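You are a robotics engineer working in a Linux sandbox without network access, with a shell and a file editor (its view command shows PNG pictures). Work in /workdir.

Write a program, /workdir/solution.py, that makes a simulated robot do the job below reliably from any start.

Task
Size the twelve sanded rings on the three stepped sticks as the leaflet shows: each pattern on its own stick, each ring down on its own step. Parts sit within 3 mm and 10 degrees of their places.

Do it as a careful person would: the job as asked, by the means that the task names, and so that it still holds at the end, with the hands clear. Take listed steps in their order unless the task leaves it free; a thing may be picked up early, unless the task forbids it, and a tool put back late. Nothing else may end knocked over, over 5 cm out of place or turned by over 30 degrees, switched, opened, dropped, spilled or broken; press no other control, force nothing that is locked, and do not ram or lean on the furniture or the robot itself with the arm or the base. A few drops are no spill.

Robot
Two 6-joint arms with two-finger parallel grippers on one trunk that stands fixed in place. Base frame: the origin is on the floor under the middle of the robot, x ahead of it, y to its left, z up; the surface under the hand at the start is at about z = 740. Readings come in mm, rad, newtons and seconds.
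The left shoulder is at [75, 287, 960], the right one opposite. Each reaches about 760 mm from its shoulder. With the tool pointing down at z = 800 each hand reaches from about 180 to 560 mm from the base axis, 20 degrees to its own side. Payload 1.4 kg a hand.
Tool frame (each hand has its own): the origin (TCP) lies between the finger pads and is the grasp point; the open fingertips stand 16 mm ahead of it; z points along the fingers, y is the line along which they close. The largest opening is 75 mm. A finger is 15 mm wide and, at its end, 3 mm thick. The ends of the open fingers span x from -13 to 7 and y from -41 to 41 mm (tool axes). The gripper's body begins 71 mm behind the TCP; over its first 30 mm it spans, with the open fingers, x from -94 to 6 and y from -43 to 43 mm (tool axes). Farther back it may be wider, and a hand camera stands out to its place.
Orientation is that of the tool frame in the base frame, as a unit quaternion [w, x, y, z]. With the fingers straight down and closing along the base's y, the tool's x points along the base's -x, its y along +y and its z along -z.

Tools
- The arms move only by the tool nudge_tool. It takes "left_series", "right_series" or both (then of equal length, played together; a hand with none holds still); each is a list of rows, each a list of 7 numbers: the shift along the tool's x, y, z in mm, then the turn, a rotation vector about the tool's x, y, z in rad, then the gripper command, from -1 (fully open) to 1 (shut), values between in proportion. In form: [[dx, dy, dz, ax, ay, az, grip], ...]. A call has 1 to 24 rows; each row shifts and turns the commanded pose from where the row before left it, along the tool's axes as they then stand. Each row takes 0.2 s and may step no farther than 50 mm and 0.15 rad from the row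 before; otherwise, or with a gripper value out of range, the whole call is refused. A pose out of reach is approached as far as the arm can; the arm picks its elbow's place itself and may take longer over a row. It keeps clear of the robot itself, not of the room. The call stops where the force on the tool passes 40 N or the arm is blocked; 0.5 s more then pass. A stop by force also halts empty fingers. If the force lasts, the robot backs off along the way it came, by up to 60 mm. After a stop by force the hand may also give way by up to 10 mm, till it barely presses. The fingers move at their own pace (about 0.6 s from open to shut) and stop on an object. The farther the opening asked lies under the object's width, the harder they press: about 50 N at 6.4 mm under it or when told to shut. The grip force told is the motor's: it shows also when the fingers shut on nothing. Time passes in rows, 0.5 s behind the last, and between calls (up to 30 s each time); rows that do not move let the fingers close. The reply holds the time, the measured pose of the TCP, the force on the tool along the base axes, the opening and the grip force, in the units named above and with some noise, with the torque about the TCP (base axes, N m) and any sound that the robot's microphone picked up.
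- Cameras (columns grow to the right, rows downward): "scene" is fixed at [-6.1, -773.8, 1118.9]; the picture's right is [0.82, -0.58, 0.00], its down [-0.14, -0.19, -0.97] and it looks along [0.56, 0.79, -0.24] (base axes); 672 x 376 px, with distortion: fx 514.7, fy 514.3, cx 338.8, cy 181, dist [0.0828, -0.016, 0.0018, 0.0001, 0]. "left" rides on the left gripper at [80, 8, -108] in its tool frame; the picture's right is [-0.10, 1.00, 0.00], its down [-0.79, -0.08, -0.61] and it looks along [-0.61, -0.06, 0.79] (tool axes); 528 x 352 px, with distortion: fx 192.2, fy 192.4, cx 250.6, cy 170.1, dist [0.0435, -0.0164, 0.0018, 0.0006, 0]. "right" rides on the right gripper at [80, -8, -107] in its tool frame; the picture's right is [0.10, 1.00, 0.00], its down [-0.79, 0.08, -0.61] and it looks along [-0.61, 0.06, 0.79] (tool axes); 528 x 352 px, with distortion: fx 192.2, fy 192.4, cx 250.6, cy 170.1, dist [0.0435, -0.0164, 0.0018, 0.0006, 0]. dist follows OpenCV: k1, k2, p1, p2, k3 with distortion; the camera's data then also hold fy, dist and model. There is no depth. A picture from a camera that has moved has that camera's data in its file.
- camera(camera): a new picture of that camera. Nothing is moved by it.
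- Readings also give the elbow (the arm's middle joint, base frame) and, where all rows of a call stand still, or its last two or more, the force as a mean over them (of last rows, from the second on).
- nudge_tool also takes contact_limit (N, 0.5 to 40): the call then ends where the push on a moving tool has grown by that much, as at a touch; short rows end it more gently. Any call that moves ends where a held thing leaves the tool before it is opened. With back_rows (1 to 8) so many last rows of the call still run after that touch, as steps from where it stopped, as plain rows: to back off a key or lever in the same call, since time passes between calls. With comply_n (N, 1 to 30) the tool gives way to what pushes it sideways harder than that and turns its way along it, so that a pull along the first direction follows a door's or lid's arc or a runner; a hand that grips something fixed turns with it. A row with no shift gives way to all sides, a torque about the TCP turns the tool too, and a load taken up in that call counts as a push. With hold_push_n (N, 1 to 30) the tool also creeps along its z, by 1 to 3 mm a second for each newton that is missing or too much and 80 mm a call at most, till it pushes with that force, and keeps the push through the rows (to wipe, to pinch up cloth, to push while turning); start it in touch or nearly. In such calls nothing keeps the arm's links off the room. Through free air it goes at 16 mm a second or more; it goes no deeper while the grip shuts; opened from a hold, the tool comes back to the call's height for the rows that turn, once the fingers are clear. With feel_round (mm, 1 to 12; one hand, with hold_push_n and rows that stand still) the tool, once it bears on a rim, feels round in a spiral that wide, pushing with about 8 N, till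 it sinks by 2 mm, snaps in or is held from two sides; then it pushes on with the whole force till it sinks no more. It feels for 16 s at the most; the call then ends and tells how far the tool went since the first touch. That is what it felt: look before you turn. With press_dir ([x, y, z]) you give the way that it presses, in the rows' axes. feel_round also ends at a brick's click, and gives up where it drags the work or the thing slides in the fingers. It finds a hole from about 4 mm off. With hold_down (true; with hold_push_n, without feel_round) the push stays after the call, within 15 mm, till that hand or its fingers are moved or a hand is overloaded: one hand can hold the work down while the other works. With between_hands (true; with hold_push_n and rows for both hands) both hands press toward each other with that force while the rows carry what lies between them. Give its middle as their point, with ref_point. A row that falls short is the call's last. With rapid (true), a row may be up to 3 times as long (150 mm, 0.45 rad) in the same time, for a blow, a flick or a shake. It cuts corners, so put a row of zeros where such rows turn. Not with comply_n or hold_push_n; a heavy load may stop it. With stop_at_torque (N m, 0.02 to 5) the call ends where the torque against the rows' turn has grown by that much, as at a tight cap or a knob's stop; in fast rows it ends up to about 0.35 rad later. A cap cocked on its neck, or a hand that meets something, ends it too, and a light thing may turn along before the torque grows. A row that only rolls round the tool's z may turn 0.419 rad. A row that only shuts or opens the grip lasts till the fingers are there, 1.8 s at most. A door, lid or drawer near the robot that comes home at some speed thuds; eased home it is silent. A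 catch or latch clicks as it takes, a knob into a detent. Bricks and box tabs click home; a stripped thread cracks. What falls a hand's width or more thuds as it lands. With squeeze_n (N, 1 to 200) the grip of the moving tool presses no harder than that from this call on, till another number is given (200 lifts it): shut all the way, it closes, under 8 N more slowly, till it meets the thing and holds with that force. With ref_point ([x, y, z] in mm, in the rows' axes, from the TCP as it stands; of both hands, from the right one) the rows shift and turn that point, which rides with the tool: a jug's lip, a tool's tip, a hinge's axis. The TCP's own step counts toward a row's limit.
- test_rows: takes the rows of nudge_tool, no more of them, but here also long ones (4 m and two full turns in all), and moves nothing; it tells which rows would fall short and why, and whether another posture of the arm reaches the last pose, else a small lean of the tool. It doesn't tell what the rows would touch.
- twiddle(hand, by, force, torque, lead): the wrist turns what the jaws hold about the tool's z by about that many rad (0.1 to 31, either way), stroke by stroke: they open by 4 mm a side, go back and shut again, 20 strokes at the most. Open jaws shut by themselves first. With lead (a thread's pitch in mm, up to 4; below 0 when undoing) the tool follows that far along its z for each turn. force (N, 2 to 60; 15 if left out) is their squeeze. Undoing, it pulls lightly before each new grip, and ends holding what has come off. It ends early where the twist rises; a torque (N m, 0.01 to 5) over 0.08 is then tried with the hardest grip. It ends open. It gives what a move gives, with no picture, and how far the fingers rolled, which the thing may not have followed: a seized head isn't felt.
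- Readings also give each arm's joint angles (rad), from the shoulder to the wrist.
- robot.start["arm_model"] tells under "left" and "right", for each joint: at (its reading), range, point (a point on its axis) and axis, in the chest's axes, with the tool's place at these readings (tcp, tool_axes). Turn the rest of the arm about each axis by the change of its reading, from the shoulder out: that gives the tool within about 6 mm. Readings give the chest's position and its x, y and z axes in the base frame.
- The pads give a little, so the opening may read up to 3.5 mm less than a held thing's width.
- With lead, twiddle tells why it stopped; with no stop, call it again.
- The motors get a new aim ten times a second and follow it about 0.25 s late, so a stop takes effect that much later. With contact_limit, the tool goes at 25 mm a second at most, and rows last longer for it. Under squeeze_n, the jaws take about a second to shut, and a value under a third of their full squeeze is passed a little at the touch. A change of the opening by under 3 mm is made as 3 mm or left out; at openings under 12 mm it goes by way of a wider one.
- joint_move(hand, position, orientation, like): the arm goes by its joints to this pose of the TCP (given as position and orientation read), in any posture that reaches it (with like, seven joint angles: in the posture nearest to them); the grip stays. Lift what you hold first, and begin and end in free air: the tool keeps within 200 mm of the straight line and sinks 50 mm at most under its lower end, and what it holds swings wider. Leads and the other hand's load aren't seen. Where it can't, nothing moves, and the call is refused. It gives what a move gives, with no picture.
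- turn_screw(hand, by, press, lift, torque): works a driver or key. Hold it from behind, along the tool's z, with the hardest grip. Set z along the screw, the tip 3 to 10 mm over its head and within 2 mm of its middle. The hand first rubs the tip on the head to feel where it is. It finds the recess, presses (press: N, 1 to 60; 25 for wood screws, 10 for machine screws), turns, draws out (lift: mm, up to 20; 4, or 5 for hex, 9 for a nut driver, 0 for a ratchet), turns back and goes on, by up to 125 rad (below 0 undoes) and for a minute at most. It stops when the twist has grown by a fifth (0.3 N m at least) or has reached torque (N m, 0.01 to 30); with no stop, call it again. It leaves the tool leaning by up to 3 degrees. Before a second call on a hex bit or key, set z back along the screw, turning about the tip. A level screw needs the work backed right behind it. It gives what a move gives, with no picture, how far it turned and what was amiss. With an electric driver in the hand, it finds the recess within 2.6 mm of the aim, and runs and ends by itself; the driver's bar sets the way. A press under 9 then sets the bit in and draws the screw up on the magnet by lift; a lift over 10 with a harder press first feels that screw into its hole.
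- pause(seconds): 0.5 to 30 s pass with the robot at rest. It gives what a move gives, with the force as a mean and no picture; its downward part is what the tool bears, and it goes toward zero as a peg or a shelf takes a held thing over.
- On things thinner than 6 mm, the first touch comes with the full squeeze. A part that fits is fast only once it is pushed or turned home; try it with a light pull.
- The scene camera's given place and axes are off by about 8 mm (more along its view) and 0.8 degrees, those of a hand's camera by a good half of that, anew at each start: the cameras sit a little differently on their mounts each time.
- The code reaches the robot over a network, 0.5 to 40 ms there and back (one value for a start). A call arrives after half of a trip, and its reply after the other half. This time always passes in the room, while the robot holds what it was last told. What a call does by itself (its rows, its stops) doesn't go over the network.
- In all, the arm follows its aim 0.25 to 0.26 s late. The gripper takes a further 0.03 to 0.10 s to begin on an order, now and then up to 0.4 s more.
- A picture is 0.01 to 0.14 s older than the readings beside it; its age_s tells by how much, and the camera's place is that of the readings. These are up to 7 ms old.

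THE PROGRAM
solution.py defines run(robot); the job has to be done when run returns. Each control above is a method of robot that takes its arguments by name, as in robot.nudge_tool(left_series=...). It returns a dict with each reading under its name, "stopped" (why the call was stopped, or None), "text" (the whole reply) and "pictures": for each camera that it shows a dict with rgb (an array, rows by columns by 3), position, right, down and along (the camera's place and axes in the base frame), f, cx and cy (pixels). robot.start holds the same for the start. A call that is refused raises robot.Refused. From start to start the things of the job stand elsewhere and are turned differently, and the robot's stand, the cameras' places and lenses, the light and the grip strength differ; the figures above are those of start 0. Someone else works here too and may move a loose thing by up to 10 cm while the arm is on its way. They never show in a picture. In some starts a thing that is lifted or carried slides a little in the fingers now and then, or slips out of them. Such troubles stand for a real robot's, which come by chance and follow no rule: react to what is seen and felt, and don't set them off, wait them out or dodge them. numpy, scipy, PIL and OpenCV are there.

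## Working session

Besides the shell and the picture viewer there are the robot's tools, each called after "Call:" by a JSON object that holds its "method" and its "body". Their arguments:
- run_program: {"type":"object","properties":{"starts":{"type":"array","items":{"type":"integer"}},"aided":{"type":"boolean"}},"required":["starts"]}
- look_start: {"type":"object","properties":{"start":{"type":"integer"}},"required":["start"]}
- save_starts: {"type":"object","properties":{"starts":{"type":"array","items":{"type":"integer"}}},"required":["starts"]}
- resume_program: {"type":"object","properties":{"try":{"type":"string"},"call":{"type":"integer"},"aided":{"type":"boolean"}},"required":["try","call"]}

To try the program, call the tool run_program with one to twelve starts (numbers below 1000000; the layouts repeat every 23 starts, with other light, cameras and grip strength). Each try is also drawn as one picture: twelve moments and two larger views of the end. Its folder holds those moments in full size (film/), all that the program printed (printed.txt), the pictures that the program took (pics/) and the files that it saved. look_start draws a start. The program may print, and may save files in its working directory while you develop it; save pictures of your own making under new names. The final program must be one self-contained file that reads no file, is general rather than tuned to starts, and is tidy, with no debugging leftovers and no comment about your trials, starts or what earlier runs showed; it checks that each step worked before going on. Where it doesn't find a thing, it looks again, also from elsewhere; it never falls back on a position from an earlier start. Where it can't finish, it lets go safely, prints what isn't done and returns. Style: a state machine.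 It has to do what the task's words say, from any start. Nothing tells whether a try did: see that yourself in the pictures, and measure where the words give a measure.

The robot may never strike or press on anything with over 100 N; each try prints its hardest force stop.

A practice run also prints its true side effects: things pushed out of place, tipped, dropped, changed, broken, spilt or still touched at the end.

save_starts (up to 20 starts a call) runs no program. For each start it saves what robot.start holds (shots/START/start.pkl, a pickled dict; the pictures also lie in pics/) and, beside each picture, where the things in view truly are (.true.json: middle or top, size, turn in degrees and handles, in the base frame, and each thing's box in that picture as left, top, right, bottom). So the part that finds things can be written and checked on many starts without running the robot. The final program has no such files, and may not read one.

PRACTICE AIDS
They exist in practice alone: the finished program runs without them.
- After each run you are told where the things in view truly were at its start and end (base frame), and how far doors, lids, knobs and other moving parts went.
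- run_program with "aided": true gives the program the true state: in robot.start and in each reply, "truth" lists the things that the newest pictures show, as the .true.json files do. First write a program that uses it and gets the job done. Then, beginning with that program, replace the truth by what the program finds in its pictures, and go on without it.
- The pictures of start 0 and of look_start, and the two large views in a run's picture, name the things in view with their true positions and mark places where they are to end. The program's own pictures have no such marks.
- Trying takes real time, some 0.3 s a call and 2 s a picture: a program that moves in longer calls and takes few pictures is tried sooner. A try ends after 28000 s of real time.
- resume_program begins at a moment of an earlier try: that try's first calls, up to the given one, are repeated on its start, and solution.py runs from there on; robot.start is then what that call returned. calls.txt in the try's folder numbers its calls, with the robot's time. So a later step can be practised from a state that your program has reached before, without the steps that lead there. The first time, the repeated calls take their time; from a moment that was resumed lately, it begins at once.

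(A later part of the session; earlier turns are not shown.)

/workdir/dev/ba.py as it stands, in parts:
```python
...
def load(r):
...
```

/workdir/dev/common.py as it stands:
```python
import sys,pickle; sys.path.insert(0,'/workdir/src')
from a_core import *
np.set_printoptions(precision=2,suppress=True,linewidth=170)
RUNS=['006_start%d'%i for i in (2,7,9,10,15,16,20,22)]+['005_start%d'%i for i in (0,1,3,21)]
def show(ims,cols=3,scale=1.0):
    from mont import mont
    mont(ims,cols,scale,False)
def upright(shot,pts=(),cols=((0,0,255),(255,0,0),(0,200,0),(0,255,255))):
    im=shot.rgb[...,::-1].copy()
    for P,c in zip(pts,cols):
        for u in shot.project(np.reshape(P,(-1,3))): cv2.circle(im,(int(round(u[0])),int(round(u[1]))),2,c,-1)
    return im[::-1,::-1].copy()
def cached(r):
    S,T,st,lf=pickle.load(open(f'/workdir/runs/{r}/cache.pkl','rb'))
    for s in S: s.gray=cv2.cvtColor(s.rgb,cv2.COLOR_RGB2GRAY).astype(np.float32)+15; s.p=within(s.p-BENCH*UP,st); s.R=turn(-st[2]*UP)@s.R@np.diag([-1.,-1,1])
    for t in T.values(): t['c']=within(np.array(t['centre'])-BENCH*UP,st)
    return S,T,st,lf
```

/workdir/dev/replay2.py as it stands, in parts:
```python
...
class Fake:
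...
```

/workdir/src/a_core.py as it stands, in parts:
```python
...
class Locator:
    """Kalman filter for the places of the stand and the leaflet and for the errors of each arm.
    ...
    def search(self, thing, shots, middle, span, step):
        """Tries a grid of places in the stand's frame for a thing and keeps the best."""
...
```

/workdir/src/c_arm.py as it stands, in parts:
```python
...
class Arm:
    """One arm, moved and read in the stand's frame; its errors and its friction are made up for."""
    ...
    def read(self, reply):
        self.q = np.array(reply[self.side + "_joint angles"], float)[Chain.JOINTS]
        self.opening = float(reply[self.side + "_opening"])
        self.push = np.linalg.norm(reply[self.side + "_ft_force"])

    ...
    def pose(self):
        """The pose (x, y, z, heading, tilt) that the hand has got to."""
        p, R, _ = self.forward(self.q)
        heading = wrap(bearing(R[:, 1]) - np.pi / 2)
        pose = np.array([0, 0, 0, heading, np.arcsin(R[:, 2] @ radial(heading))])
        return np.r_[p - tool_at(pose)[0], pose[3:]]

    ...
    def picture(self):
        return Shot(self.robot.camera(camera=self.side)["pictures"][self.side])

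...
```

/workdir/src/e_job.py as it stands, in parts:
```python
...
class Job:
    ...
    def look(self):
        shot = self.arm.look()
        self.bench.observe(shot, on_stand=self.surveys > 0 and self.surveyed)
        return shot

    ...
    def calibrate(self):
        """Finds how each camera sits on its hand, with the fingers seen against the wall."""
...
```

Call:
{"method": "run_program", "body": {"starts": [93,94,95,97,98,100,102,106,113,114], "aided": true}}

```text
start 93: the program ran to its end; ended at 836 s after 525 calls; force stops 0; side effects: none; picture: runs/013_start93/film.png
truly, at the start (base frame, mm): largest plain band middle [381.0, 115.0, 745.0], turned 54.0 degrees; large plain band middle [538.0, -24.0, 745.0], turned -92.0 degrees; medium plain band middle [635.0, 271.0, 745.0], turned 118.0 degrees; small plain band middle [505.0, 140.0, 745.0], turned 141.0 degrees; largest beaded band middle [559.0, -182.0, 746.0], turned -6.0 degrees; large beaded band middle [565.0, 146.0, 747.0], turned -86.0 degrees; medium beaded band middle [521.0, 302.0, 747.0], turned 113.0 degrees; small beaded band middle [527.0, 240.0, 747.0], turned 22.0 degrees; largest turquoise ring middle [505.0, 42.0, 746.0], turned -180.0 degrees; large turquoise ring middle [425.0, 21.0, 745.0], turned -104.0 degrees; medium turquoise ring middle [428.0, 156.0, 745.0], turned -13.0 degrees; small turquoise ring middle [638.0, 339.0, 745.0], turned -66.0 degrees; emery drum middle [512.0, -345.0, 774.0], turned -90.0 degrees; steel flange middle [512.0, -405.0, 765.0], turned -90.0 degrees; hard felt wheel middle [512.0, -470.0, 772.0], turned -90.0 degrees; brass thumb nut middle [607.0, -318.0, 748.0], turned 90.0 degrees
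truly, at the end (base frame, mm): largest plain band middle [675.0, 175.0, 779.0], turned 78.0 degrees; large plain band middle [675.0, 175.0, 795.0], turned -76.0 degrees; medium plain band middle [675.0, 175.0, 812.0], turned 106.0 degrees; small plain band middle [675.0, 175.0, 829.0], turned 149.0 degrees; largest beaded band middle [675.0, 90.0, 780.0], turned 45.0 degrees; large beaded band middle [675.0, 90.0, 797.0], turned -88.0 degrees; medium beaded band middle [675.0, 90.0, 814.0], turned 94.0 degrees; small beaded band middle [675.0, 90.0, 831.0], turned 12.0 degrees; largest turquoise ring middle [673.0, 5.0, 779.0], turned -89.0 degrees; large turquoise ring middle [673.0, 5.0, 796.0], turned -92.0 degrees; medium turquoise ring middle [673.0, 5.0, 813.0], turned -92.0 degrees; small turquoise ring middle [673.0, 5.0, 830.0], turned -91.0 degrees; emery drum middle [512.0, -345.0, 774.0], turned -90.0 degrees; steel flange middle [512.0, -405.0, 765.0], turned -90.0 degrees; hard felt wheel middle [512.0, -470.0, 772.0], turned -90.0 degrees; black capacitor middle [607.0, -380.0, 756.0], turned -84.0 degrees
t 836 calls 526 cpu 22 {'survey': 2, 'aim': 14, 'seat': 12, 'face_stone': 6, 'set_down': 1}

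start 94: the program ran to its end; ended at 820 s after 489 calls; force stops 0; side effects: none; picture: runs/013_start94/film.png
truly, at the start (base frame, mm): largest plain band middle [517.0, 306.0, 745.0], turned -34.0 degrees; large plain band middle [323.0, -144.0, 745.0], turned 59.0 degrees; medium plain band middle [627.0, -343.0, 745.0], turned -63.0 degrees; small plain band middle [406.0, 197.0, 745.0], turned 146.0 degrees; largest beaded band middle [314.0, -59.0, 746.0], turned 85.0 degrees; large beaded band middle [438.0, -344.0, 746.0], turned -98.0 degrees; medium beaded band middle [384.0, 132.0, 746.0], turned -23.0 degrees; small beaded band middle [552.0, -14.0, 747.0], turned -53.0 degrees; largest turquoise ring middle [345.0, -191.0, 745.0], turned -1.0 degrees; large turquoise ring middle [358.0, 33.0, 745.0], turned 121.0 degrees; medium turquoise ring middle [599.0, -244.0, 745.0], turned -75.0 degrees; small turquoise ring middle [568.0, 209.0, 745.0], turned 22.0 degrees; emery drum middle [462.0, -495.0, 774.0], turned -90.0 degrees; steel flange middle [462.0, -555.0, 765.0], turned -90.0 degrees; hard felt wheel middle [462.0, -620.0, 772.0], turned -90.0 degrees; brass thumb nut middle [557.0, -410.0, 748.0], turned 90.0 degrees
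truly, at the end (base frame, mm): largest plain band middle [625.0, 25.0, 779.0], turned -72.0 degrees; large plain band middle [625.0, 25.0, 795.0], turned 89.0 degrees; medium plain band middle [625.0, 25.0, 812.0], turned -30.0 degrees; small plain band middle [625.0, 25.0, 829.0], turned 135.0 degrees; largest beaded band middle [625.0, -60.0, 780.0], turned 66.0 degrees; large beaded band middle [625.0, -60.0, 797.0], turned -65.0 degrees; medium beaded band middle [625.0, -60.0, 814.0], turned -51.0 degrees; small beaded band middle [625.0, -60.0, 831.0], turned -44.0 degrees; largest turquoise ring middle [623.0, -144.0, 779.0], turned -92.0 degrees; large turquoise ring middle [623.0, -145.0, 796.0], turned -96.0 degrees; medium turquoise ring middle [623.0, -145.0, 813.0], turned -92.0 degrees; small turquoise ring middle [623.0, -145.0, 830.0], turned -90.0 degrees; emery drum middle [462.0, -495.0, 774.0], turned -90.0 degrees; steel flange middle [462.0, -555.0, 765.0], turned -90.0 degrees; brass thumb nut middle [557.0, -410.0, 748.0], turned 90.0 degrees; brass thumb nut middle [557.0, -468.0, 748.0], turned 90.0 degrees
t 820 calls 490 cpu 30 {'survey': 1, 'aim': 15, 'seat': 12, 'face_stone': 4, 'set_down': 2}

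start 95: the program ran to its end; ended at 761 s after 461 calls; force stops 0; side effects: none; picture: runs/013_start95/film.png
truly, at the start (base frame, mm): largest plain band middle [515.0, 89.0, 745.0], turned -92.0 degrees; large plain band middle [384.0, 40.0, 745.0], turned -141.0 degrees; medium plain band middle [604.0, -251.0, 745.0], turned -134.0 degrees; small plain band middle [397.0, -146.0, 745.0], turned 176.0 degrees; largest beaded band middle [413.0, 232.0, 746.0], turned -21.0 degrees; large beaded band middle [340.0, -133.0, 746.0], turned 109.0 degrees; medium beaded band middle [488.0, 158.0, 747.0], turned 173.0 degrees; small beaded band middle [519.0, -79.0, 747.0], turned 4.0 degrees; largest turquoise ring middle [482.0, -150.0, 746.0], turned -98.0 degrees; large turquoise ring middle [664.0, -199.0, 745.0], turned -65.0 degrees; medium turquoise ring middle [372.0, -223.0, 745.0], turned -158.0 degrees; small turquoise ring middle [375.0, -74.0, 745.0], turned -114.0 degrees; emery drum middle [462.0, -445.0, 774.0], turned -90.0 degrees; steel flange middle [462.0, -505.0, 765.0], turned -90.0 degrees; hard felt wheel middle [462.0, -570.0, 772.0], turned -90.0 degrees; black capacitor middle [557.0, -480.0, 756.0], turned -84.0 degrees
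truly, at the end (base frame, mm): largest plain band middle [625.0, 75.0, 779.0], turned -90.0 degrees; large plain band middle [625.0, 75.0, 795.0], turned -123.0 degrees; medium plain band middle [625.0, 75.0, 812.0], turned -105.0 degrees; small plain band middle [625.0, 75.0, 829.0], turned -157.0 degrees; largest beaded band middle [625.0, -10.0, 780.0], turned -39.0 degrees; large beaded band middle [625.0, -10.0, 797.0], turned 137.0 degrees; medium beaded band middle [625.0, -10.0, 814.0], turned 163.0 degrees; small beaded band middle [625.0, -10.0, 831.0], turned 15.0 degrees; largest turquoise ring middle [623.0, -95.0, 779.0], turned -88.0 degrees; large turquoise ring middle [623.0, -95.0, 796.0], turned -90.0 degrees; medium turquoise ring middle [623.0, -95.0, 813.0], turned -90.0 degrees; small turquoise ring middle [623.0, -95.0, 830.0], turned -92.0 degrees; emery drum middle [462.0, -445.0, 774.0], turned -90.0 degrees; steel flange middle [462.0, -505.0, 765.0], turned -90.0 degrees; hard felt wheel middle [462.0, -570.0, 772.0], turned -90.0 degrees; brass thumb nut middle [557.0, -360.0, 748.0], turned 90.0 degrees
t 761 calls 462 cpu 19 {'survey': 1, 'aim': 12, 'seat': 12, 'face_stone': 4}

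start 97: the program ran to its end; ended at 771 s after 464 calls; force stops 0; side effects: none; picture: runs/013_start97/film.png
truly, at the start (base frame, mm): largest plain band middle [453.0, 322.0, 745.0], turned -145.0 degrees; large plain band middle [354.0, -25.0, 745.0], turned -114.0 degrees; medium plain band middle [380.0, 40.0, 745.0], turned -117.0 degrees; small plain band middle [418.0, -6.0, 745.0], turned -100.0 degrees; largest beaded band middle [664.0, -255.0, 746.0], turned -124.0 degrees; large beaded band middle [463.0, -57.0, 747.0], turned -149.0 degrees; medium beaded band middle [516.0, -189.0, 747.0], turned 117.0 degrees; small beaded band middle [507.0, 0.0, 747.0], turned 151.0 degrees; largest turquoise ring middle [422.0, -276.0, 745.0], turned 164.0 degrees; large turquoise ring middle [330.0, -88.0, 745.0], turned -93.0 degrees; medium turquoise ring middle [599.0, 229.0, 745.0], turned -106.0 degrees; small turquoise ring middle [367.0, 100.0, 745.0], turned 111.0 degrees
truly, at the end (base frame, mm): largest plain band middle [625.0, 75.0, 779.0], turned -170.0 degrees; large plain band middle [625.0, 75.0, 795.0], turned -88.0 degrees; medium plain band middle [625.0, 75.0, 812.0], turned -99.0 degrees; small plain band middle [625.0, 75.0, 829.0], turned -79.0 degrees; largest beaded band middle [625.0, -10.0, 780.0], turned -101.0 degrees; large beaded band middle [625.0, -10.0, 797.0], turned -153.0 degrees; medium beaded band middle [625.0, -10.0, 814.0], turned 130.0 degrees; small beaded band middle [625.0, -10.0, 831.0], turned 144.0 degrees; largest turquoise ring middle [623.0, -95.0, 779.0], turned -93.0 degrees; large turquoise ring middle [623.0, -95.0, 796.0], turned -91.0 degrees; medium turquoise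 ring middle [623.0, -95.0, 813.0], turned -93.0 degrees; small turquoise ring middle [623.0, -95.0, 830.0], turned -92.0 degrees; emery drum middle [462.0, -445.0, 774.0], turned -90.0 degrees; steel flange middle [462.0, -505.0, 765.0], turned -90.0 degrees; hard felt wheel middle [462.0, -570.0, 772.0], turned -90.0 degrees; brass thumb nut middle [557.0, -360.0, 748.0], turned 90.0 degrees
t 771 calls 465 cpu 24 {'survey': 1, 'aim': 13, 'seat': 12, 'face_stone': 4, 'set_down': 1}

start 98: the program ran to its end; ended at 829 s after 482 calls; force stops 0; side effects: none; picture: runs/013_start98/film.png
truly, at the start (base frame, mm): largest plain band middle [371.0, 196.0, 745.0], turned 112.0 degrees; large plain band middle [351.0, -65.0, 745.0], turned -23.0 degrees; medium plain band middle [506.0, -333.0, 745.0], turned 37.0 degrees; small plain band middle [369.0, 77.0, 745.0], turned -129.0 degrees; largest beaded band middle [485.0, -123.0, 747.0], turned 118.0 degrees; large beaded band middle [489.0, 62.0, 747.0], turned -46.0 degrees; medium beaded band middle [371.0, -174.0, 746.0], turned -41.0 degrees; small beaded band middle [372.0, -10.0, 746.0], turned 152.0 degrees; largest turquoise ring middle [534.0, -275.0, 745.0], turned -129.0 degrees; large turquoise ring middle [388.0, 126.0, 745.0], turned 65.0 degrees; medium turquoise ring middle [420.0, -268.0, 745.0], turned 103.0 degrees; small turquoise ring middle [629.0, 194.0, 745.0], turned 162.0 degrees; emery drum middle [462.0, -445.0, 774.0], turned -90.0 degrees; steel flange middle [462.0, -505.0, 765.0], turned -90.0 degrees; hard felt wheel middle [462.0, -570.0, 772.0], turned -90.0 degrees; black capacitor middle [557.0, -480.0, 756.0], turned -84.0 degrees
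truly, at the end (base frame, mm): largest plain band middle [625.0, 75.0, 779.0], turned 111.0 degrees; large plain band middle [625.0, 75.0, 795.0], turned 7.0 degrees; medium plain band middle [625.0, 75.0, 812.0], turned 74.0 degrees; small plain band middle [625.0, 75.0, 829.0], turned -115.0 degrees; largest beaded band middle [625.0, -9.0, 780.0], turned 119.0 degrees; large beaded band middle [625.0, -10.0, 797.0], turned -60.0 degrees; medium beaded band middle [625.0, -10.0, 814.0], turned -36.0 degrees; small beaded band middle [625.0, -10.0, 831.0], turned 138.0 degrees; largest turquoise ring middle [623.0, -95.0, 779.0], turned -92.0 degrees; large turquoise ring middle [623.0, -95.0, 796.0], turned -90.0 degrees; medium turquoise ring middle [623.0, -95.0, 813.0], turned -90.0 degrees; small turquoise ring middle [623.0, -95.0, 830.0], turned -93.0 degrees; emery drum middle [462.0, -445.0, 774.0], turned -90.0 degrees; steel flange middle [462.0, -505.0, 765.0], turned -90.0 degrees; hard felt wheel middle [462.0, -570.0, 772.0], turned -90.0 degrees; brass thumb nut middle [557.0, -360.0, 748.0], turned 90.0 degrees
t 829 calls 483 cpu 33 {'survey': 2, 'aim': 16, 'seat': 13, 'face_stone': 4, 'set_down': 2}

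start 100: the program ran to its end; ended at 891 s after 525 calls; force stops 0; side effects: none; picture: runs/013_start100/film.png
truly, at the start (base frame, mm): largest plain band middle [456.0, -132.0, 745.0], turned -33.0 degrees; large plain band middle [336.0, -164.0, 745.0], turned -99.0 degrees; medium plain band middle [351.0, -38.0, 745.0], turned 82.0 degrees; small plain band middle [370.0, 92.0, 745.0], turned 59.0 degrees; largest beaded band middle [519.0, -48.0, 747.0], turned -3.0 degrees; large beaded band middle [501.0, -300.0, 746.0], turned -165.0 degrees; medium beaded band middle [438.0, -25.0, 747.0], turned 109.0 degrees; small beaded band middle [355.0, 13.0, 746.0], turned 74.0 degrees; largest turquoise ring middle [656.0, -181.0, 745.0], turned 79.0 degrees; large turquoise ring middle [584.0, 140.0, 745.0], turned 134.0 degrees; medium turquoise ring middle [473.0, 68.0, 746.0], turned -61.0 degrees; small turquoise ring middle [574.0, 241.0, 745.0], turned 121.0 degrees
truly, at the end (base frame, mm): largest plain band middle [625.0, 75.0, 779.0], turned 12.0 degrees; large plain band middle [625.0, 75.0, 795.0], turned -64.0 degrees; medium plain band middle [625.0, 75.0, 812.0], turned 109.0 degrees; small plain band middle [625.0, 75.0, 829.0], turned 71.0 degrees; largest beaded band middle [625.0, -10.0, 780.0], turned -2.0 degrees; large beaded band middle [625.0, -10.0, 797.0], turned -136.0 degrees; medium beaded band middle [625.0, -10.0, 814.0], turned 97.0 degrees; small beaded band middle [625.0, -10.0, 831.0], turned 54.0 degrees; largest turquoise ring middle [623.0, -95.0, 779.0], turned -91.0 degrees; large turquoise ring middle [623.0, -95.0, 796.0], turned -91.0 degrees; medium turquoise ring middle [623.0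, -95.0, 813.0], turned -91.0 degrees; small turquoise ring middle [623.0, -95.0, 830.0], turned -91.0 degrees; emery drum middle [462.0, -445.0, 774.0], turned -90.0 degrees; steel flange middle [462.0, -505.0, 765.0], turned -90.0 degrees; hard felt wheel middle [462.0, -570.0, 772.0], turned -90.0 degrees; brass thumb nut middle [557.0, -360.0, 748.0], turned 90.0 degrees
t 891 calls 526 cpu 37 {'survey': 2, 'aim': 17, 'set_down': 3, 'seat': 12, 'face_stone': 4}

start 102: the program ran to its end; ended at 833 s after 495 calls; force stops 0; side effects: none; picture: runs/013_start102/film.png
truly, at the start (base frame, mm): largest plain band middle [372.0, 41.0, 745.0], turned 154.0 degrees; large plain band middle [556.0, -279.0, 745.0], turned 57.0 degrees; medium plain band middle [481.0, -202.0, 745.0], turned 178.0 degrees; small plain band middle [458.0, 74.0, 745.0], turned 67.0 degrees; largest beaded band middle [456.0, -147.0, 747.0], turned 116.0 degrees; large beaded band middle [306.0, -87.0, 746.0], turned 128.0 degrees; medium beaded band middle [469.0, -10.0, 747.0], turned 162.0 degrees; small beaded band middle [623.0, 312.0, 746.0], turned 37.0 degrees; largest turquoise ring middle [484.0, -285.0, 745.0], turned 167.0 degrees; large turquoise ring middle [659.0, 249.0, 745.0], turned 150.0 degrees; medium turquoise ring middle [455.0, 128.0, 746.0], turned -78.0 degrees; small turquoise ring middle [504.0, 31.0, 746.0], turned 178.0 degrees
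truly, at the end (base frame, mm): largest plain band middle [625.0, 75.0, 779.0], turned 171.0 degrees; large plain band middle [625.0, 75.0, 795.0], turned 88.0 degrees; medium plain band middle [625.0, 75.0, 812.0], turned -165.0 degrees; small plain band middle [625.0, 75.0, 829.0], turned 74.0 degrees; largest beaded band middle [625.0, -10.0, 780.0], turned 121.0 degrees; large beaded band middle [625.0, -10.0, 797.0], turned 116.0 degrees; medium beaded band middle [625.0, -10.0, 814.0], turned 156.0 degrees; small beaded band middle [625.0, -10.0, 831.0], turned 7.0 degrees; largest turquoise ring middle [623.0, -95.0, 779.0], turned -91.0 degrees; large turquoise ring middle [623.0, -95.0, 796.0], turned -93.0 degrees; medium turquoise ring middle [623.0, -95.0, 813.0], turned -91.0 degrees; small turquoise ring middle [623.0, -95.0, 830.0], turned -91.0 degrees; emery drum middle [462.0, -445.0, 774.0], turned -90.0 degrees; steel flange middle [462.0, -505.0, 765.0], turned -90.0 degrees; hard felt wheel middle [462.0, -570.0, 772.0], turned -90.0 degrees; brass thumb nut middle [557.0, -360.0, 748.0], turned 90.0 degrees
t 833 calls 496 cpu 31 {'survey': 1, 'aim': 15, 'seat': 12, 'face_stone': 4, 'set_down': 2}

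start 106: the program ran to its end; ended at 437 s after 272 calls; force stops 1, the hardest at 40 N; side effects: none; picture: runs/013_start106/film.png
truly, at the start (base frame, mm): largest plain band middle [356.0, 79.0, 745.0], turned 78.0 degrees; large plain band middle [465.0, -81.0, 745.0], turned 69.0 degrees; medium plain band middle [539.0, 55.0, 745.0], turned -164.0 degrees; small plain band middle [314.0, 136.0, 745.0], turned -112.0 degrees; largest beaded band middle [640.0, -200.0, 746.0], turned -117.0 degrees; large beaded band middle [551.0, 3.0, 747.0], turned -51.0 degrees; medium beaded band middle [449.0, 268.0, 746.0], turned -25.0 degrees; small beaded band middle [378.0, -138.0, 746.0], turned 165.0 degrees; largest turquoise ring middle [489.0, -151.0, 746.0], turned 133.0 degrees; large turquoise ring middle [480.0, 58.0, 746.0], turned 62.0 degrees; medium turquoise ring middle [497.0, 185.0, 746.0], turned -166.0 degrees; small turquoise ring middle [528.0, 139.0, 746.0], turned -42.0 degrees; emery drum middle [462.0, -445.0, 774.0], turned -90.0 degrees; steel flange middle [462.0, -505.0, 765.0], turned -90.0 degrees; hard felt wheel middle [462.0, -570.0, 772.0], turned -90.0 degrees; brass thumb nut middle [557.0, -418.0, 748.0], turned 90.0 degrees
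truly, at the end (base frame, mm): largest plain band middle [625.0, 75.0, 779.0], turned 65.0 degrees; large plain band middle [465.0, -81.0, 745.0], turned 69.0 degrees; medium plain band middle [539.0, 55.0, 745.0], turned -164.0 degrees; small plain band middle [314.0, 136.0, 745.0], turned -112.0 degrees; largest beaded band middle [625.0, -10.0, 780.0], turned -102.0 degrees; large beaded band middle [551.0, 3.0, 747.0], turned -51.0 degrees; medium beaded band middle [449.0, 268.0, 746.0], turned -25.0 degrees; small beaded band middle [378.0, -138.0, 746.0], turned 165.0 degrees; largest turquoise ring middle [623.0, -95.0, 779.0], turned -92.0 degrees; large turquoise ring middle [422.0, -2.0, 746.0], turned -53.0 degrees; medium turquoise ring middle [497.0, 185.0, 746.0], turned -166.0 degrees; small turquoise ring middle [528.0, 139.0, 746.0], turned -42.0 degrees; emery drum middle [462.0, -445.0, 774.0], turned -90.0 degrees; steel flange middle [462.0, -505.0, 765.0], turned -90.0 degrees; hard felt wheel middle [462.0, -570.0, 772.0], turned -90.0 degrees; leaflet middle [786.0, 73.0, 873.0], turned -78.0 degrees
Not done: the large stone ring is not in its place.
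Not done: the large beaded ring is not in its place.
Not done: the large plain ring is not in its place.
Not done: the medium stone ring is not in its place.
Not done: the medium beaded ring is not in its place.
Not done: the medium plain ring is not in its place.
Not done: the small stone ring is not in its place.
Not done: the small beaded ring is not in its place.
Not done: the small plain ring is not in its place.
t 437 calls 273 cpu 24 {'survey': 1, 'aim': 7, 'set_down': 3, 'seat': 5, 'X the arm was stopped': 1, 'face_stone': 1, 'X no ring is between the fi': 1, 'X a pose is out of reach': 33}

start 113: the program ran to its end; ended at 910 s after 542 calls; force stops 0; side effects: none; picture: runs/013_start113/film.png
truly, at the start (base frame, mm): largest plain band middle [367.0, 274.0, 745.0], turned -152.0 degrees; large plain band middle [341.0, 68.0, 745.0], turned 54.0 degrees; medium plain band middle [701.0, -88.0, 745.0], turned -127.0 degrees; small plain band middle [508.0, 402.0, 745.0], turned 63.0 degrees; largest beaded band middle [442.0, 183.0, 747.0], turned -9.0 degrees; large beaded band middle [347.0, -3.0, 746.0], turned -139.0 degrees; medium beaded band middle [450.0, 368.0, 746.0], turned -73.0 degrees; small beaded band middle [530.0, 85.0, 747.0], turned -121.0 degrees; largest turquoise ring middle [647.0, -155.0, 745.0], turned 93.0 degrees; large turquoise ring middle [321.0, 213.0, 745.0], turned 73.0 degrees; medium turquoise ring middle [598.0, 274.0, 745.0], turned 61.0 degrees; small turquoise ring middle [508.0, 272.0, 746.0], turned -139.0 degrees; emery drum middle [462.0, -345.0, 774.0], turned -90.0 degrees; steel flange middle [462.0, -405.0, 765.0], turned -90.0 degrees; brass thumb nut middle [557.0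, -318.0, 748.0], turned 90.0 degrees; brass thumb nut middle [557.0, -260.0, 748.0], turned 90.0 degrees
truly, at the end (base frame, mm): largest plain band middle [625.0, 175.0, 779.0], turned -167.0 degrees; large plain band middle [625.0, 175.0, 795.0], turned 81.0 degrees; medium plain band middle [625.0, 175.0, 812.0], turned -79.0 degrees; small plain band middle [625.0, 175.0, 829.0], turned 35.0 degrees; largest beaded band middle [625.0, 90.0, 780.0], turned -11.0 degrees; large beaded band middle [625.0, 90.0, 797.0], turned -111.0 degrees; medium beaded band middle [625.0, 90.0, 814.0], turned -105.0 degrees; small beaded band middle [625.0, 90.0, 831.0], turned -116.0 degrees; largest turquoise ring middle [623.0, 5.0, 779.0], turned -90.0 degrees; large turquoise ring middle [623.0, 5.0, 796.0], turned -92.0 degrees; medium turquoise ring middle [623.0, 5.0, 813.0], turned -88.0 degrees; small turquoise ring middle [623.0, 5.0, 830.0], turned -89.0 degrees; emery drum middle [462.0, -345.0, 774.0], turned -90.0 degrees; steel flange middle [462.0, -405.0, 765.0], turned -90.0 degrees; hard felt wheel middle [462.0, -470.0, 772.0], turned -90.0 degrees; black capacitor middle [557.0, -380.0, 756.0], turned -84.0 degrees
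t 910 calls 543 cpu 46 {'survey': 1, 'aim': 19, 'set_down': 4, 'seat': 13, 'face_stone': 4}

start 114: the program ran to its end; ended at 894 s after 539 calls; force stops 0; side effects: none; picture: runs/013_start114/film.png
truly, at the start (base frame, mm): largest plain band middle [376.0, -163.0, 745.0], turned -17.0 degrees; large plain band middle [638.0, -226.0, 745.0], turned 45.0 degrees; medium plain band middle [520.0, 112.0, 745.0], turned -92.0 degrees; small plain band middle [516.0, -84.0, 745.0], turned -84.0 degrees; largest beaded band middle [380.0, 81.0, 746.0], turned -19.0 degrees; large beaded band middle [542.0, 209.0, 747.0], turned -35.0 degrees; medium beaded band middle [583.0, 163.0, 747.0], turned -4.0 degrees; small beaded band middle [567.0, -268.0, 746.0], turned 92.0 degrees; largest turquoise ring middle [522.0, 54.0, 746.0], turned -60.0 degrees; large turquoise ring middle [419.0, -75.0, 745.0], turned -89.0 degrees; medium turquoise ring middle [372.0, 32.0, 745.0], turned -157.0 degrees; small turquoise ring middle [431.0, 99.0, 745.0], turned 62.0 degrees; emery drum middle [512.0, -395.0, 774.0], turned -90.0 degrees; brass thumb nut middle [607.0, -310.0, 748.0], turned 90.0 degrees; steel flange middle [512.0, -455.0, 765.0], turned -90.0 degrees
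truly, at the end (base frame, mm): largest plain band middle [675.0, 126.0, 779.0], turned 24.0 degrees; large plain band middle [675.0, 125.0, 795.0], turned 101.0 degrees; medium plain band middle [675.0, 126.0, 812.0], turned -84.0 degrees; small plain band middle [675.0, 125.0, 829.0], turned -60.0 degrees; largest beaded band middle [675.0, 40.0, 780.0], turned 0.0 degrees; large beaded band middle [675.0, 40.0, 797.0], turned -47.0 degrees; medium beaded band middle [675.0, 40.0, 814.0], turned -11.0 degrees; small beaded band middle [675.0, 40.0, 831.0], turned 147.0 degrees; largest turquoise ring middle [673.0, -45.0, 779.0], turned -87.0 degrees; large turquoise ring middle [673.0, -45.0, 796.0], turned -91.0 degrees; medium turquoise ring middle [673.0, -45.0, 813.0], turned -91.0 degrees; small turquoise ring middle [673.0, -45.0, 830.0], turned -90.0 degrees; emery drum middle [512.0, -395.0, 774.0], turned -90.0 degrees; steel flange middle [512.0, -455.0, 765.0], turned -90.0 degrees; hard felt wheel middle [512.0, -520.0, 772.0], turned -90.0 degrees; brass thumb nut middle [607.0, -368.0, 748.0], turned 90.0 degrees
t 894 calls 540 cpu 32 {'survey': 1, 'aim': 16, 'seat': 12, 'face_stone': 4, 'set_down': 3}
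```

```bash
cd /workdir; grep -n "" runs/013_start106/log.txt | grep -A14 -B7 -E '!!' | cut -d: -f2- | cut -c1-200; echo ...; grep -B8 -A3 "no ring is" runs/013_start106/log.txt | cut -c1-200
```

```text
71 118s set_down -> let_go at [-205.    10.6    0.7] [145.1  29.9] op 24.9 F 2 
74 121s let_go -> choose at [-203.5    9.    28.3] [144.9  29.7] op 40.0 F 2 T [-203.    11.1    0.5] tilt 0 stone -176
74 121s choose -> aim (0, 0) right pick [-203.3   10.    -0. ] [39.8 30. ] drop [-204.2   10.6    0. ] [39.9 30. ] op 40 st None margin 8.6 
76 128s aim -> choose at [-202.2    9.    35.3] [40.  30.4] op 40.0 F 2 T [-203.    11.1    0.5] tilt 0 stone -176
76 128s choose -> grasp (0, 0) right pick [-202.9   10.8    0. ] [34.7 35. ] drop [  0. -85.  34.] [29.9 40. ] op 40 st -175 margin 23.0 
83 139s grasp -> thread at [-205.5    7.8   23.9] [34.8 34.6] op 25.2 F 2 
89 149s thread -> seat at [ -0.4 -84.4  55.1] [30.  40.1] op 25.2 F 1 T [ -0.  -84.9  55.5] tilt 5 stone -177
91 152s    !! stopped in row 3 (right hand): the force on the tool passed its limit at 40 N (the readings are from after the stop); the commanded pose is now the measured one clock: 152.0 left_positio
91 152s seat RAISED Blocked('the arm was stopped') [  0.4 -87.   33.2]
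92 155s recover -> set_down at [ -2.1 -87.4 134. ] [29.5 38.5] op 24.9 F 2 
96 162s set_down -> let_go at [-205.2   10.3   -0.7] [39.7 38.2] op 24.9 F 2 
99 166s let_go -> choose at [-205.9    9.3   27.2] [39.8 38. ] op 40.0 F 2 T [-204.1   10.4    0.5] tilt 0 stone -167
99 166s choose -> aim (0, 0) right pick [-203.8   10.4    0. ] [33.3 40. ] drop [  0. -85.  34.] [19.9 40. ] op 40 st -167 margin 26.0 
101 168s aim -> choose at [-201.6   10.3   33.3] [33.2 40.2] op 40.0 F 3 T [-204.1   10.4    0.5] tilt 0 stone -167
101 168s choose -> grasp (0, 0) right pick [-203.9   10.6    0. ] [34.8 40. ] drop [  0. -85.  34.] [19.9 40. ] op 40 st -165 margin 26.0 
111 181s grasp -> thread at [-205.1    9.2   24.4] [34.9 39.5] op 24.9 F 3 
120 194s thread -> seat at [  2.5 -83.1  55.9] [20.  41.1] op 24.9 F 1 T [ -1.  -86.1  56.5] tilt 2 stone 178
122 198s seat -> check at [  3.6 -84.7  34.9] [19.8 40.7] op 40.0 F 1 
127 206s    gauge z 50 w 20.0 off [-1.  -0.4  0.3]
131 213s    gauge z 36 w 24.9 off [ 1.1 -0.1 -1.3]
133 216s check -> face_stone at [-32.8 -96.1  54. ] [20.  39.8] op 40.0 F 3 
134 216s    stone seen -1.5 str 0.61 True
...
149 244s seat -> check at [-1.1  0.1 37.9] [27.3 44.6] op 40.0 F 1 
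154 252s    gauge z 50 w 19.7 off [-2.9 -1.   0.1]
160 261s    gauge z 36 w 24.9 off [ 0.6  0.4 -0.4]
162 264s check -> tick_off at [-31.1 -17.   54. ] [27.2 45. ] op 40.0 F 3 
162 264s tick_off -> choose at [-31.1 -17.   54. ] [27.2 45. ] op 40.0 F 3 T [ 0.   0.  33.8] tilt 0
162 264s choose -> aim (2, 0) left pick [-268.9   88.7    0. ] [-36.8  40. ] drop [ 0. 85. 34.] [-21.7  40. ] op 40 st None margin 16.2 
165 274s aim -> choose at [-261.4   96.9   37.9] [-35.8  39.9] op 38.9 F 2 T [-269.    89.     0.2] tilt 0
165 274s choose -> grasp (2, 0) left pick [-269.    89.7    0. ] [-36.7  40. ] drop [ 0. 85. 34.] [-21.7  40. ] op 40 st None margin 16.3 
175 288s grasp RAISED Blocked('no ring is between the fingers') [-256.4   77.7    7.3]
177 292s recover -> choose at [-259.6   81.    36.2] [-37.   43.9] op 40.0 F 2 
177 292s choose -> aim (2, 0) left pick [-269.    89.7    0. ] [-6.7 40. ] drop [ 0. 85. 34.] [-21.7  40. ] op 40 st None margin 16.3 
179 294s aim -> choose at [-269.8   92.2   34.6] [-7.3 39.8] op 40.0 F 2 T [-269.    89.     0.2] tilt 0
```

```bash
cd /workdir; cat > dev/c1.py <<'E'
"""raw calls of a run: python3 dev/c1.py run first last"""
import pickle,sys,numpy as np
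np.set_printoptions(precision=1,suppress=True,linewidth=200)
L=pickle.load(open(f'/workdir/runs/{sys.argv[1]}/log.pkl','rb'))
for i in range(int(sys.argv[2]),int(sys.argv[3])+1):
    n,k,o=L[i]
    if n!='nudge_tool': print(i,n); continue
    h='left' if 'left_series' in k else 'right'; r=np.array(k[h+'_series'])
    print(i,h[0],len(r),'sum',r[:,:3].sum(0),'g %.2f'%r[-1,6],'p',np.array(o[h+'_position']),'F',np.array(o[h+'_ft_force']),'op',o[h+'_opening'],'q',np.round(np.array(o[h+'_joint angles'])*100).astype(int),'t',o['clock'],(o['stopped'] or '')[:30])
    if len(sys.argv)>4: print(r[:,:6]*[1,1,1,1e3,1e3,1e3])
E
python3 dev/c1.py 013_start106 88 92;python3 dev/c1.py 013_start106 91 91 v; python3 dev/c1.py 013_start106 163 176; grep -m1 -B6 -A3 "out of reach" runs/013_start106/log.txt | cut -c1-200
```

```text
88 r 6 sum [23.  -2.1 24.6] g 1.00 p [619.7 -94.2 872.4] F [-0.1 -0.2  0.5] op 25.2 q [ 32  91   0 104  50 145  -9] t 146.8 
89 r 10 sum [38.2 -2.3 45.3] g 1.00 p [618.8 -93.6 812.5] F [ 0.1 -0.4  0.6] op 25.2 q [ 33  98   0 116  31 145  -9] t 149.3 
90 r 6 sum [12.7 -1.9 14.8] g 1.00 p [619.2 -93.6 806.2] F [-3.1 -1.   5.7] op 24.9 q [ 33  99   0 118  29 145  -9] t 151.0 
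91 r 11 sum [-2.3  1.6 -2. ] g 1.00 p [620.6 -95.8 791.7] F [ 2.  -0.2  1.8] op 24.9 q [ 32 102   0 116  28 145  -9] t 152.0 stopped in row 3 (right hand):
92 r 13 sum [-77.3   1.8 -92. ] g 1.00 p [618.1 -97.5 893.4] F [ 0.7  0.3 -1.4] op 24.9 q [ 32  92   0  94  62 145  -9] t 155.2 
91 r 11 sum [-2.3  1.6 -2. ] g 1.00 p [620.6 -95.8 791.7] F [ 2.  -0.2  1.8] op 24.9 q [ 32 102   0 116  28 145  -9] t 152.0 stopped in row 3 (right hand):
[[ -3.9  -4.5   5.9   4.4 -13.5  -1.4]
 [  2.1   5.4   0.3  -3.9   5.2  -3.6]
 [-24.    1.5 -19.    3.9 -49.5  -5.5]
 [  1.5  -0.1  -1.3  -0.1   0.   -0.2]
 [  1.2  -3.3  -1.2  -1.2  -0.4  -2.3]
 [  2.   -1.8   1.4  -5.3   5.8  -3.9]
 [ 15.1  -0.2   6.2  -6.9  46.4   5.9]
 [ -0.4   0.2   1.   -0.3   4.6   0.8]
 [  4.2   4.4   4.6   3.6  -4.4   3.4]
 [  0.    0.    0.    0.    0.    0. ]
 [  0.    0.    0.    0.    0.    0. ]]
163 r 21 sum [ 190.6 -265.2 -345.8] g -0.07 p [ 308.8 -359.6 1019.4] F [ 0.3  1.2 -2.1] op 40.0 q [-22  -4   0 169 132 155 -16] t 269.8 
164 l 16 sum [ -10.8 -259.7  248.7] g -0.07 p [357.9  84.3 799.6] F [-0.3  0.6  1.5] op 38.9 q [ 64  28   0 247 -33 160   0] t 273.5 
165 camera
166 l 2 sum [-5.5 -8.4 -4.7] g -0.07 p [351.5  78.1 798.7] F [ 1.1 -0.2 -0.2] op 38.9 q [ 66  28   0 248 -35 160   1] t 275.0 
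167 l 4 sum [27.2  1.9 26.1] g -0.07 p [351.4  76.9 767.8] F [ 0.4 -0.1  1.1] op 38.9 q [ 66  41   0 249 -48 160   2] t 276.4 
168 l 3 sum [-4.1 -1.3 -4.2] g -0.07 p [348.3  78.9 766.3] F [ 1.3 -0.5 -1.7] op 38.9 q [ 66  41   0 250 -49 160   2] t 277.5 
169 l 3 sum [-8.7 -0.7 -2.4] g -0.07 p [350.2  77.2 770.6] F [ 1.3  0.1 -1. ] op 38.9 q [ 66  40   0 250 -49 159   2] t 278.6 
170 l 4 sum [16.9  1.  13.1] g -0.07 p [348.7  78.6 760. ] F [-4.5  3.1  8.8] op 38.9 q [ 66  44   0 250 -52 159   2] t 279.9 
171 l 3 sum [-6.5 -1.2  1. ] g -0.07 p [348.5  78.1 760.2] F [-4.8  5.2  8.6] op 38.9 q [ 66  44   0 250 -52 159   2] t 281.0 
172 l 3 sum [-4.2 -0.6  0.4] g -0.07 p [349.   77.8 760.3] F [-5.4  5.6  8. ] op 38.9 q [ 66  44   0 250 -52 159   2] t 282.1 
173 l 3 sum [-5.3 -0.1  0.7] g -0.07 p [349.5  78.1 760.4] F [-6.   6.1  8.4] op 38.9 q [ 66  44   0 250 -52 159   2] t 283.2 
174 l 3 sum [-4.1 -1.2  0.4] g -0.07 p [349.3  77.6 760.5] F [-6.4  7.3  9.5] op 38.9 q [ 66  44   0 250 -51 159   2] t 284.4 
175 l 7 sum [0. 0. 0.] g 1.00 p [361.9  65.4 769.2] F [0.4 0.4 0.8] op 0.0 q [ 66  45   0 248 -56 158   2] t 288.3 
176 l 4 sum [0. 0. 0.] g -0.07 p [361.9  65.4 769.1] F [-0.1  1.   0.9] op 40.0 q [ 66  45   0 248 -56 158   2] t 289.8 
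227 368s tick_off -> choose at [-34.8  99.6  50. ] [-21.8  39.3] op 40.0 F 3 T [ 0.  85.  34.2] tilt 0
227 368s choose -> aim (0, 1) left pick [-146.5   67.9   -0. ] [-30.1  30. ] drop [-204.    10.6    0. ] [-144.7   30. ] op 38 st -32 margin 14.3 
229 372s aim -> choose at [-146.6   70.5   30.1] [-30.2  29.9] op 36.8 F 2 T [-146.8   68.9    0.5] tilt 0 stone -28
229 372s choose -> grasp (0, 1) left pick [-146.8   68.8    0. ] [-30.  30.] drop [-204.    10.5    0. ] [-144.7   30. ] op 38 st -32 margin 14.0 
234 382s grasp -> set_down at [-146.4   69.1   23.8] [-29.8  30.1] op 22.9 F 1 
239 392s set_down -> let_go at [-203.1    9.9    0.2] [-144.8   30. ] op 22.9 F 4 
240 394s let_go RAISED Blocked('a pose is out of reach') [-202.8    9.7    1.1]
241 395s recover RAISED Blocked('a pose is out of reach') [-202.8    9.7    1.1]
242 396s recover RAISED Blocked('a pose is out of reach') [-202.8    9.7    1.1]
243 398s recover RAISED Blocked('a pose is out of reach') [-202.8    9.7    1.1]
```

```bash
cd /workdir; cat > dev/s1.py <<'E'
"""seat statistics + disturbances from trace runs"""
import pickle,sys,glob,re,numpy as np
np.set_printoptions(precision=1,suppress=True,linewidth=200)
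hang=wig=stuck=n=0
for d in sorted(sum([glob.glob(f'/workdir/runs/{p}*') for p in sys.argv[1:]],[])):
    L=pickle.load(open(d+'/log.pkl','rb')); E=pickle.load(open(d+'/events.pkl','rb')); ev=[]
    for j,(name,i0,i1,slot,pl) in enumerate(E):
        if name=='seat' and slot[1]<3:
            n+=1; h='left' if 'left_series' in L[i0][1] else 'right'; z=[L[i][2][h+'_position'][2] for i in range(i0-1,i1)]
            if i1-i0==3: hang+=1; wig+=z[0]-z[2]>12
            if j+2<len(E) and E[j+2][0]=='seat': stuck+=1
    T={}
    for i,(nm,k,o) in enumerate(L):
        for t in o.get('truth',[]):
            c=np.array(t['centre']); p=T.get(t['name'])
            if p is not None and 'brass' not in t['name'] and 12<np.linalg.norm(c-p) and c[2]<750 and p[2]<750: ev.append((i,t['name'],p[:2],c[:2]))
            T[t['name']]=c
    sd=[(i0,i1) for name,i0,i1,*_ in E if name=='set_down']
    print(d[-12:],[e for e in ev if not any(a<=e[0]<=b+4 for a,b in sd)])
print('seats',n,'hung',hang,'freed by circling',wig,'stuck after release',stuck)
print(L[0][2]['arm_model']['left']['range'])
E
python3 dev/s1.py 012 013; for s in 012_start4 013_start93 013_start98 013_start100; do echo $s; grep -B3 -A1 -E "survey ->" runs/$s/log.txt | tail -n +6 | cut -c1-170 | head -12; done
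```

```text
s/012_start0 []
s/012_start4 []
013_start100 []
013_start102 []
013_start106 []
013_start113 []
013_start114 []
/013_start93 []
/013_start94 []
/013_start95 []
/013_start97 []
/013_start98 []
seats 105 hung 69 freed by circling 26 stuck after release 3
[[-2.58309, 3.01942], [-1.53589, 2.05949], [0.0, 0.0], [0.03491, 3.05433], [-1.53589, 1.53589], [0.03491, 3.10669], [-2.05949, 2.05949]]
012_start4
224 377s choose -> aim (0, 1) right pick [-204.9   28.4   -0. ] [21.2 40. ] drop [  0. -85.  51.] [25.1 40. ] op 38 st 176 margin 23.0 
227 383s aim -> choose at [-203.5   27.2   32.3] [21.  39.9] op 38.4 F 2 T [-204.    28.9    0.5] tilt 0 stone 176
227 383s choose -> survey at [-203.5   27.2   32.3] [21.  39.9] op 38.4 F 2 
229 386s survey -> choose 9 rings 
229 386s choose -> aim (0, 1) right pick [-204.6   28.5    0. ] [14.5 40. ] drop [  0. -85.  51.] [20.1 40. ] op 38 st 174 margin 23.0 
231 390s aim -> choose at [-205.7   29.    31. ] [14.7 39.8] op 38.9 F 2 T [-204.    28.9    0.5] tilt 0 stone 176
231 390s choose -> survey at [-205.7   29.    31. ] [14.7 39.8] op 38.9 F 2 
233 394s survey -> choose 9 rings 
233 394s choose -> aim (0, 1) right pick [-204.3   28.1   -0. ] [16.8 40. ] drop [  0. -85.  51.] [20.1 40. ] op 38 st 177 margin 23.0 
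--
267 446s face_stone -> tick_off at [-33.5 -97.4  71.1] [20.2 39.6] op 37.9 F 3 T [ -0.  -84.1  50.5] tilt 1 stone 177
267 446s tick_off -> choose at [-33.5 -97.4  71.1] [20.2 39.6] op 37.9 F 3 T [ -0.  -84.1  50.5] tilt 1 stone 177
013_start93
60 97s choose -> survey at [-166.9  -44.5   61.8] [-108.    49.2] op 39.1 F 3 
62 101s survey -> choose 12 rings 
62 101s choose -> aim (0, 0) left pick [-169.8  -50.1   -0. ] [-110.5   50. ] drop [  0. -85.  34.] [-20.7  55. ] op 40 st 90 margin 17.2 
013_start98
90 142s choose -> aim (1, 0) right pick [-140.2 -113.3    0. ] [22.8 45. ] drop [ 0.  0. 34.] [27.3 45. ] op 40 st None margin 6.5 
92 145s aim -> choose at [-141.9 -116.3   51.7] [22.5 44.9] op 39.6 F 2 T [-140.  -113.     0.8] tilt 0
92 145s choose -> survey at [-141.9 -116.3   51.7] [22.5 44.9] op 39.6 F 2 
94 148s survey -> choose 11 rings 
94 148s choose -> aim (1, 0) right pick [-140.5 -113.4    0. ] [22.8 45. ] drop [ 0.  0. 34.] [27.3 45. ] op 40 st None margin 0.7 
013_start100
118 196s choose -> aim (1, 0) right pick [-106.5  -37.9    0. ] [28.7 45. ] drop [ 0.  0. 34.] [27.1 45. ] op 40 st None margin 14.9 
120 199s aim -> choose at [-106.8  -38.3   53.6] [28.9 45. ] op 40.0 F 3 T [-106.   -38.     0.8] tilt 0
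120 199s choose -> survey at [-106.8  -38.3   53.6] [28.9 45. ] op 40.0 F 3 
122 202s survey -> choose 11 rings 
122 202s choose -> aim (1, 0) right pick [-106.4  -37.5    0. ] [28.7 45. ] drop [ 0.  0. 34.] [27.1 45. ] op 40 st None margin 18.3 
```

```bash
cd /workdir/dev; cat > c2.py <<'E'
"""replayed hand poses: python3 c2.py run first last"""
from replay2 import *
run,i0,i1=sys.argv[1],int(sys.argv[2]),int(sys.argv[3])
L=pickle.load(open(f'/workdir/runs/{run}/log.pkl','rb')); fk=Fake(L[0][2]); lo=Locator(); arms={h:Arm(fk,h,lo) for h in ('left','right')}; cal={h:[] for h in arms}; S=[]; T={}
np.set_printoptions(precision=1)
for i,(n,k,o) in enumerate(L[:i1+1]):
    if 'left_position' in o:
        for h,a in arms.items(): q=a.q; a.read(o); a.slack=np.clip(a.slack+(a.q-q)/0.003,-1,1)
    if n=='camera':
        a=arms[k['camera']]; fk.now=o
        if len(cal[a.side])<2:
            cal[a.side].append((a.picture(),a.opening))
            if len(cal[a.side])==2: a.calibrate(cal[a.side])
            continue
        s=a.look()
        if not lo.known: lo.search(0,[s],(0,0),(110,150),6); continue
        S.append(s)
        if len(S)==3: lo.search(1,S,(70,0),(45,180),5)
        if i>=i0: print(i,'pic',s.located,a.pose()[:3]); last=s
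    elif i>=i0 and n=='nudge_tool':
        a=arms['left' if 'left_series' in k else 'right']; p=a.pose(); print(i,p[:3],np.degrees(p[3:]),'F',o[a.side+'_ft_force'],np.round(a.q*1000).astype(int))
show([upright(last)],1,0.8)
E
python3 c2.py 013_start106 164 176
```

```text
164 [-261.6   96.8   37.5] [-35.8  39.8] F [-0.3, 0.6, 1.5] [ 639  284 2470 -333 1599    5]
165 pic True [-261.5   96.8   38. ]
166 [-267.7   91.    36.6] [-37.   40.1] F [1.1, -0.2, -0.2] [ 660  284 2482 -349 1595    7]
167 [-267.3   89.9    5.9] [-36.3  39.8] F [0.4, -0.1, 1.1] [ 661  414 2491 -483 1595   24]
168 [-271.3   92.     4. ] [-36.4  39.5] F [1.3, -0.5, -1.7] [ 663  412 2505 -490 1595   24]
169 [-268.9   89.8    8.3] [-36.6  40.2] F [1.3, 0.1, -1.0] [ 663  400 2503 -490 1593   23]
170 [-271.3   91.9   -2.7] [-36.6  39.4] F [-4.5, 3.1, 8.8] [ 661  442 2505 -518 1593   21]
171 [-270.6   91.4   -2.3] [-36.6  39.5] F [-4.8, 5.2, 8.6] [ 663  442 2503 -518 1593   21]
172 [-270.6   91.4   -2.3] [-36.9  39.5] F [-5.4, 5.6, 8.0] [ 663  442 2503 -518 1592   16]
173 [-270.4   91.2   -2.2] [-36.9  39.4] F [-6.0, 6.1, 8.4] [ 661  442 2501 -515 1592   16]
174 [-270.1   90.6   -1.5] [-36.9  39.4] F [-6.4, 7.3, 9.5] [ 661  440 2498 -510 1590   17]
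175 [-256.5   77.7    7.4] [-37.1  43. ] F [0.4, 0.4, 0.8] [ 663  447 2478 -560 1581   23]
176 [-256.8   78.     6.6] [-37.1  42.9] F [-0.1, 1.0, 0.9] [ 663  449 2478 -560 1581   23]
```

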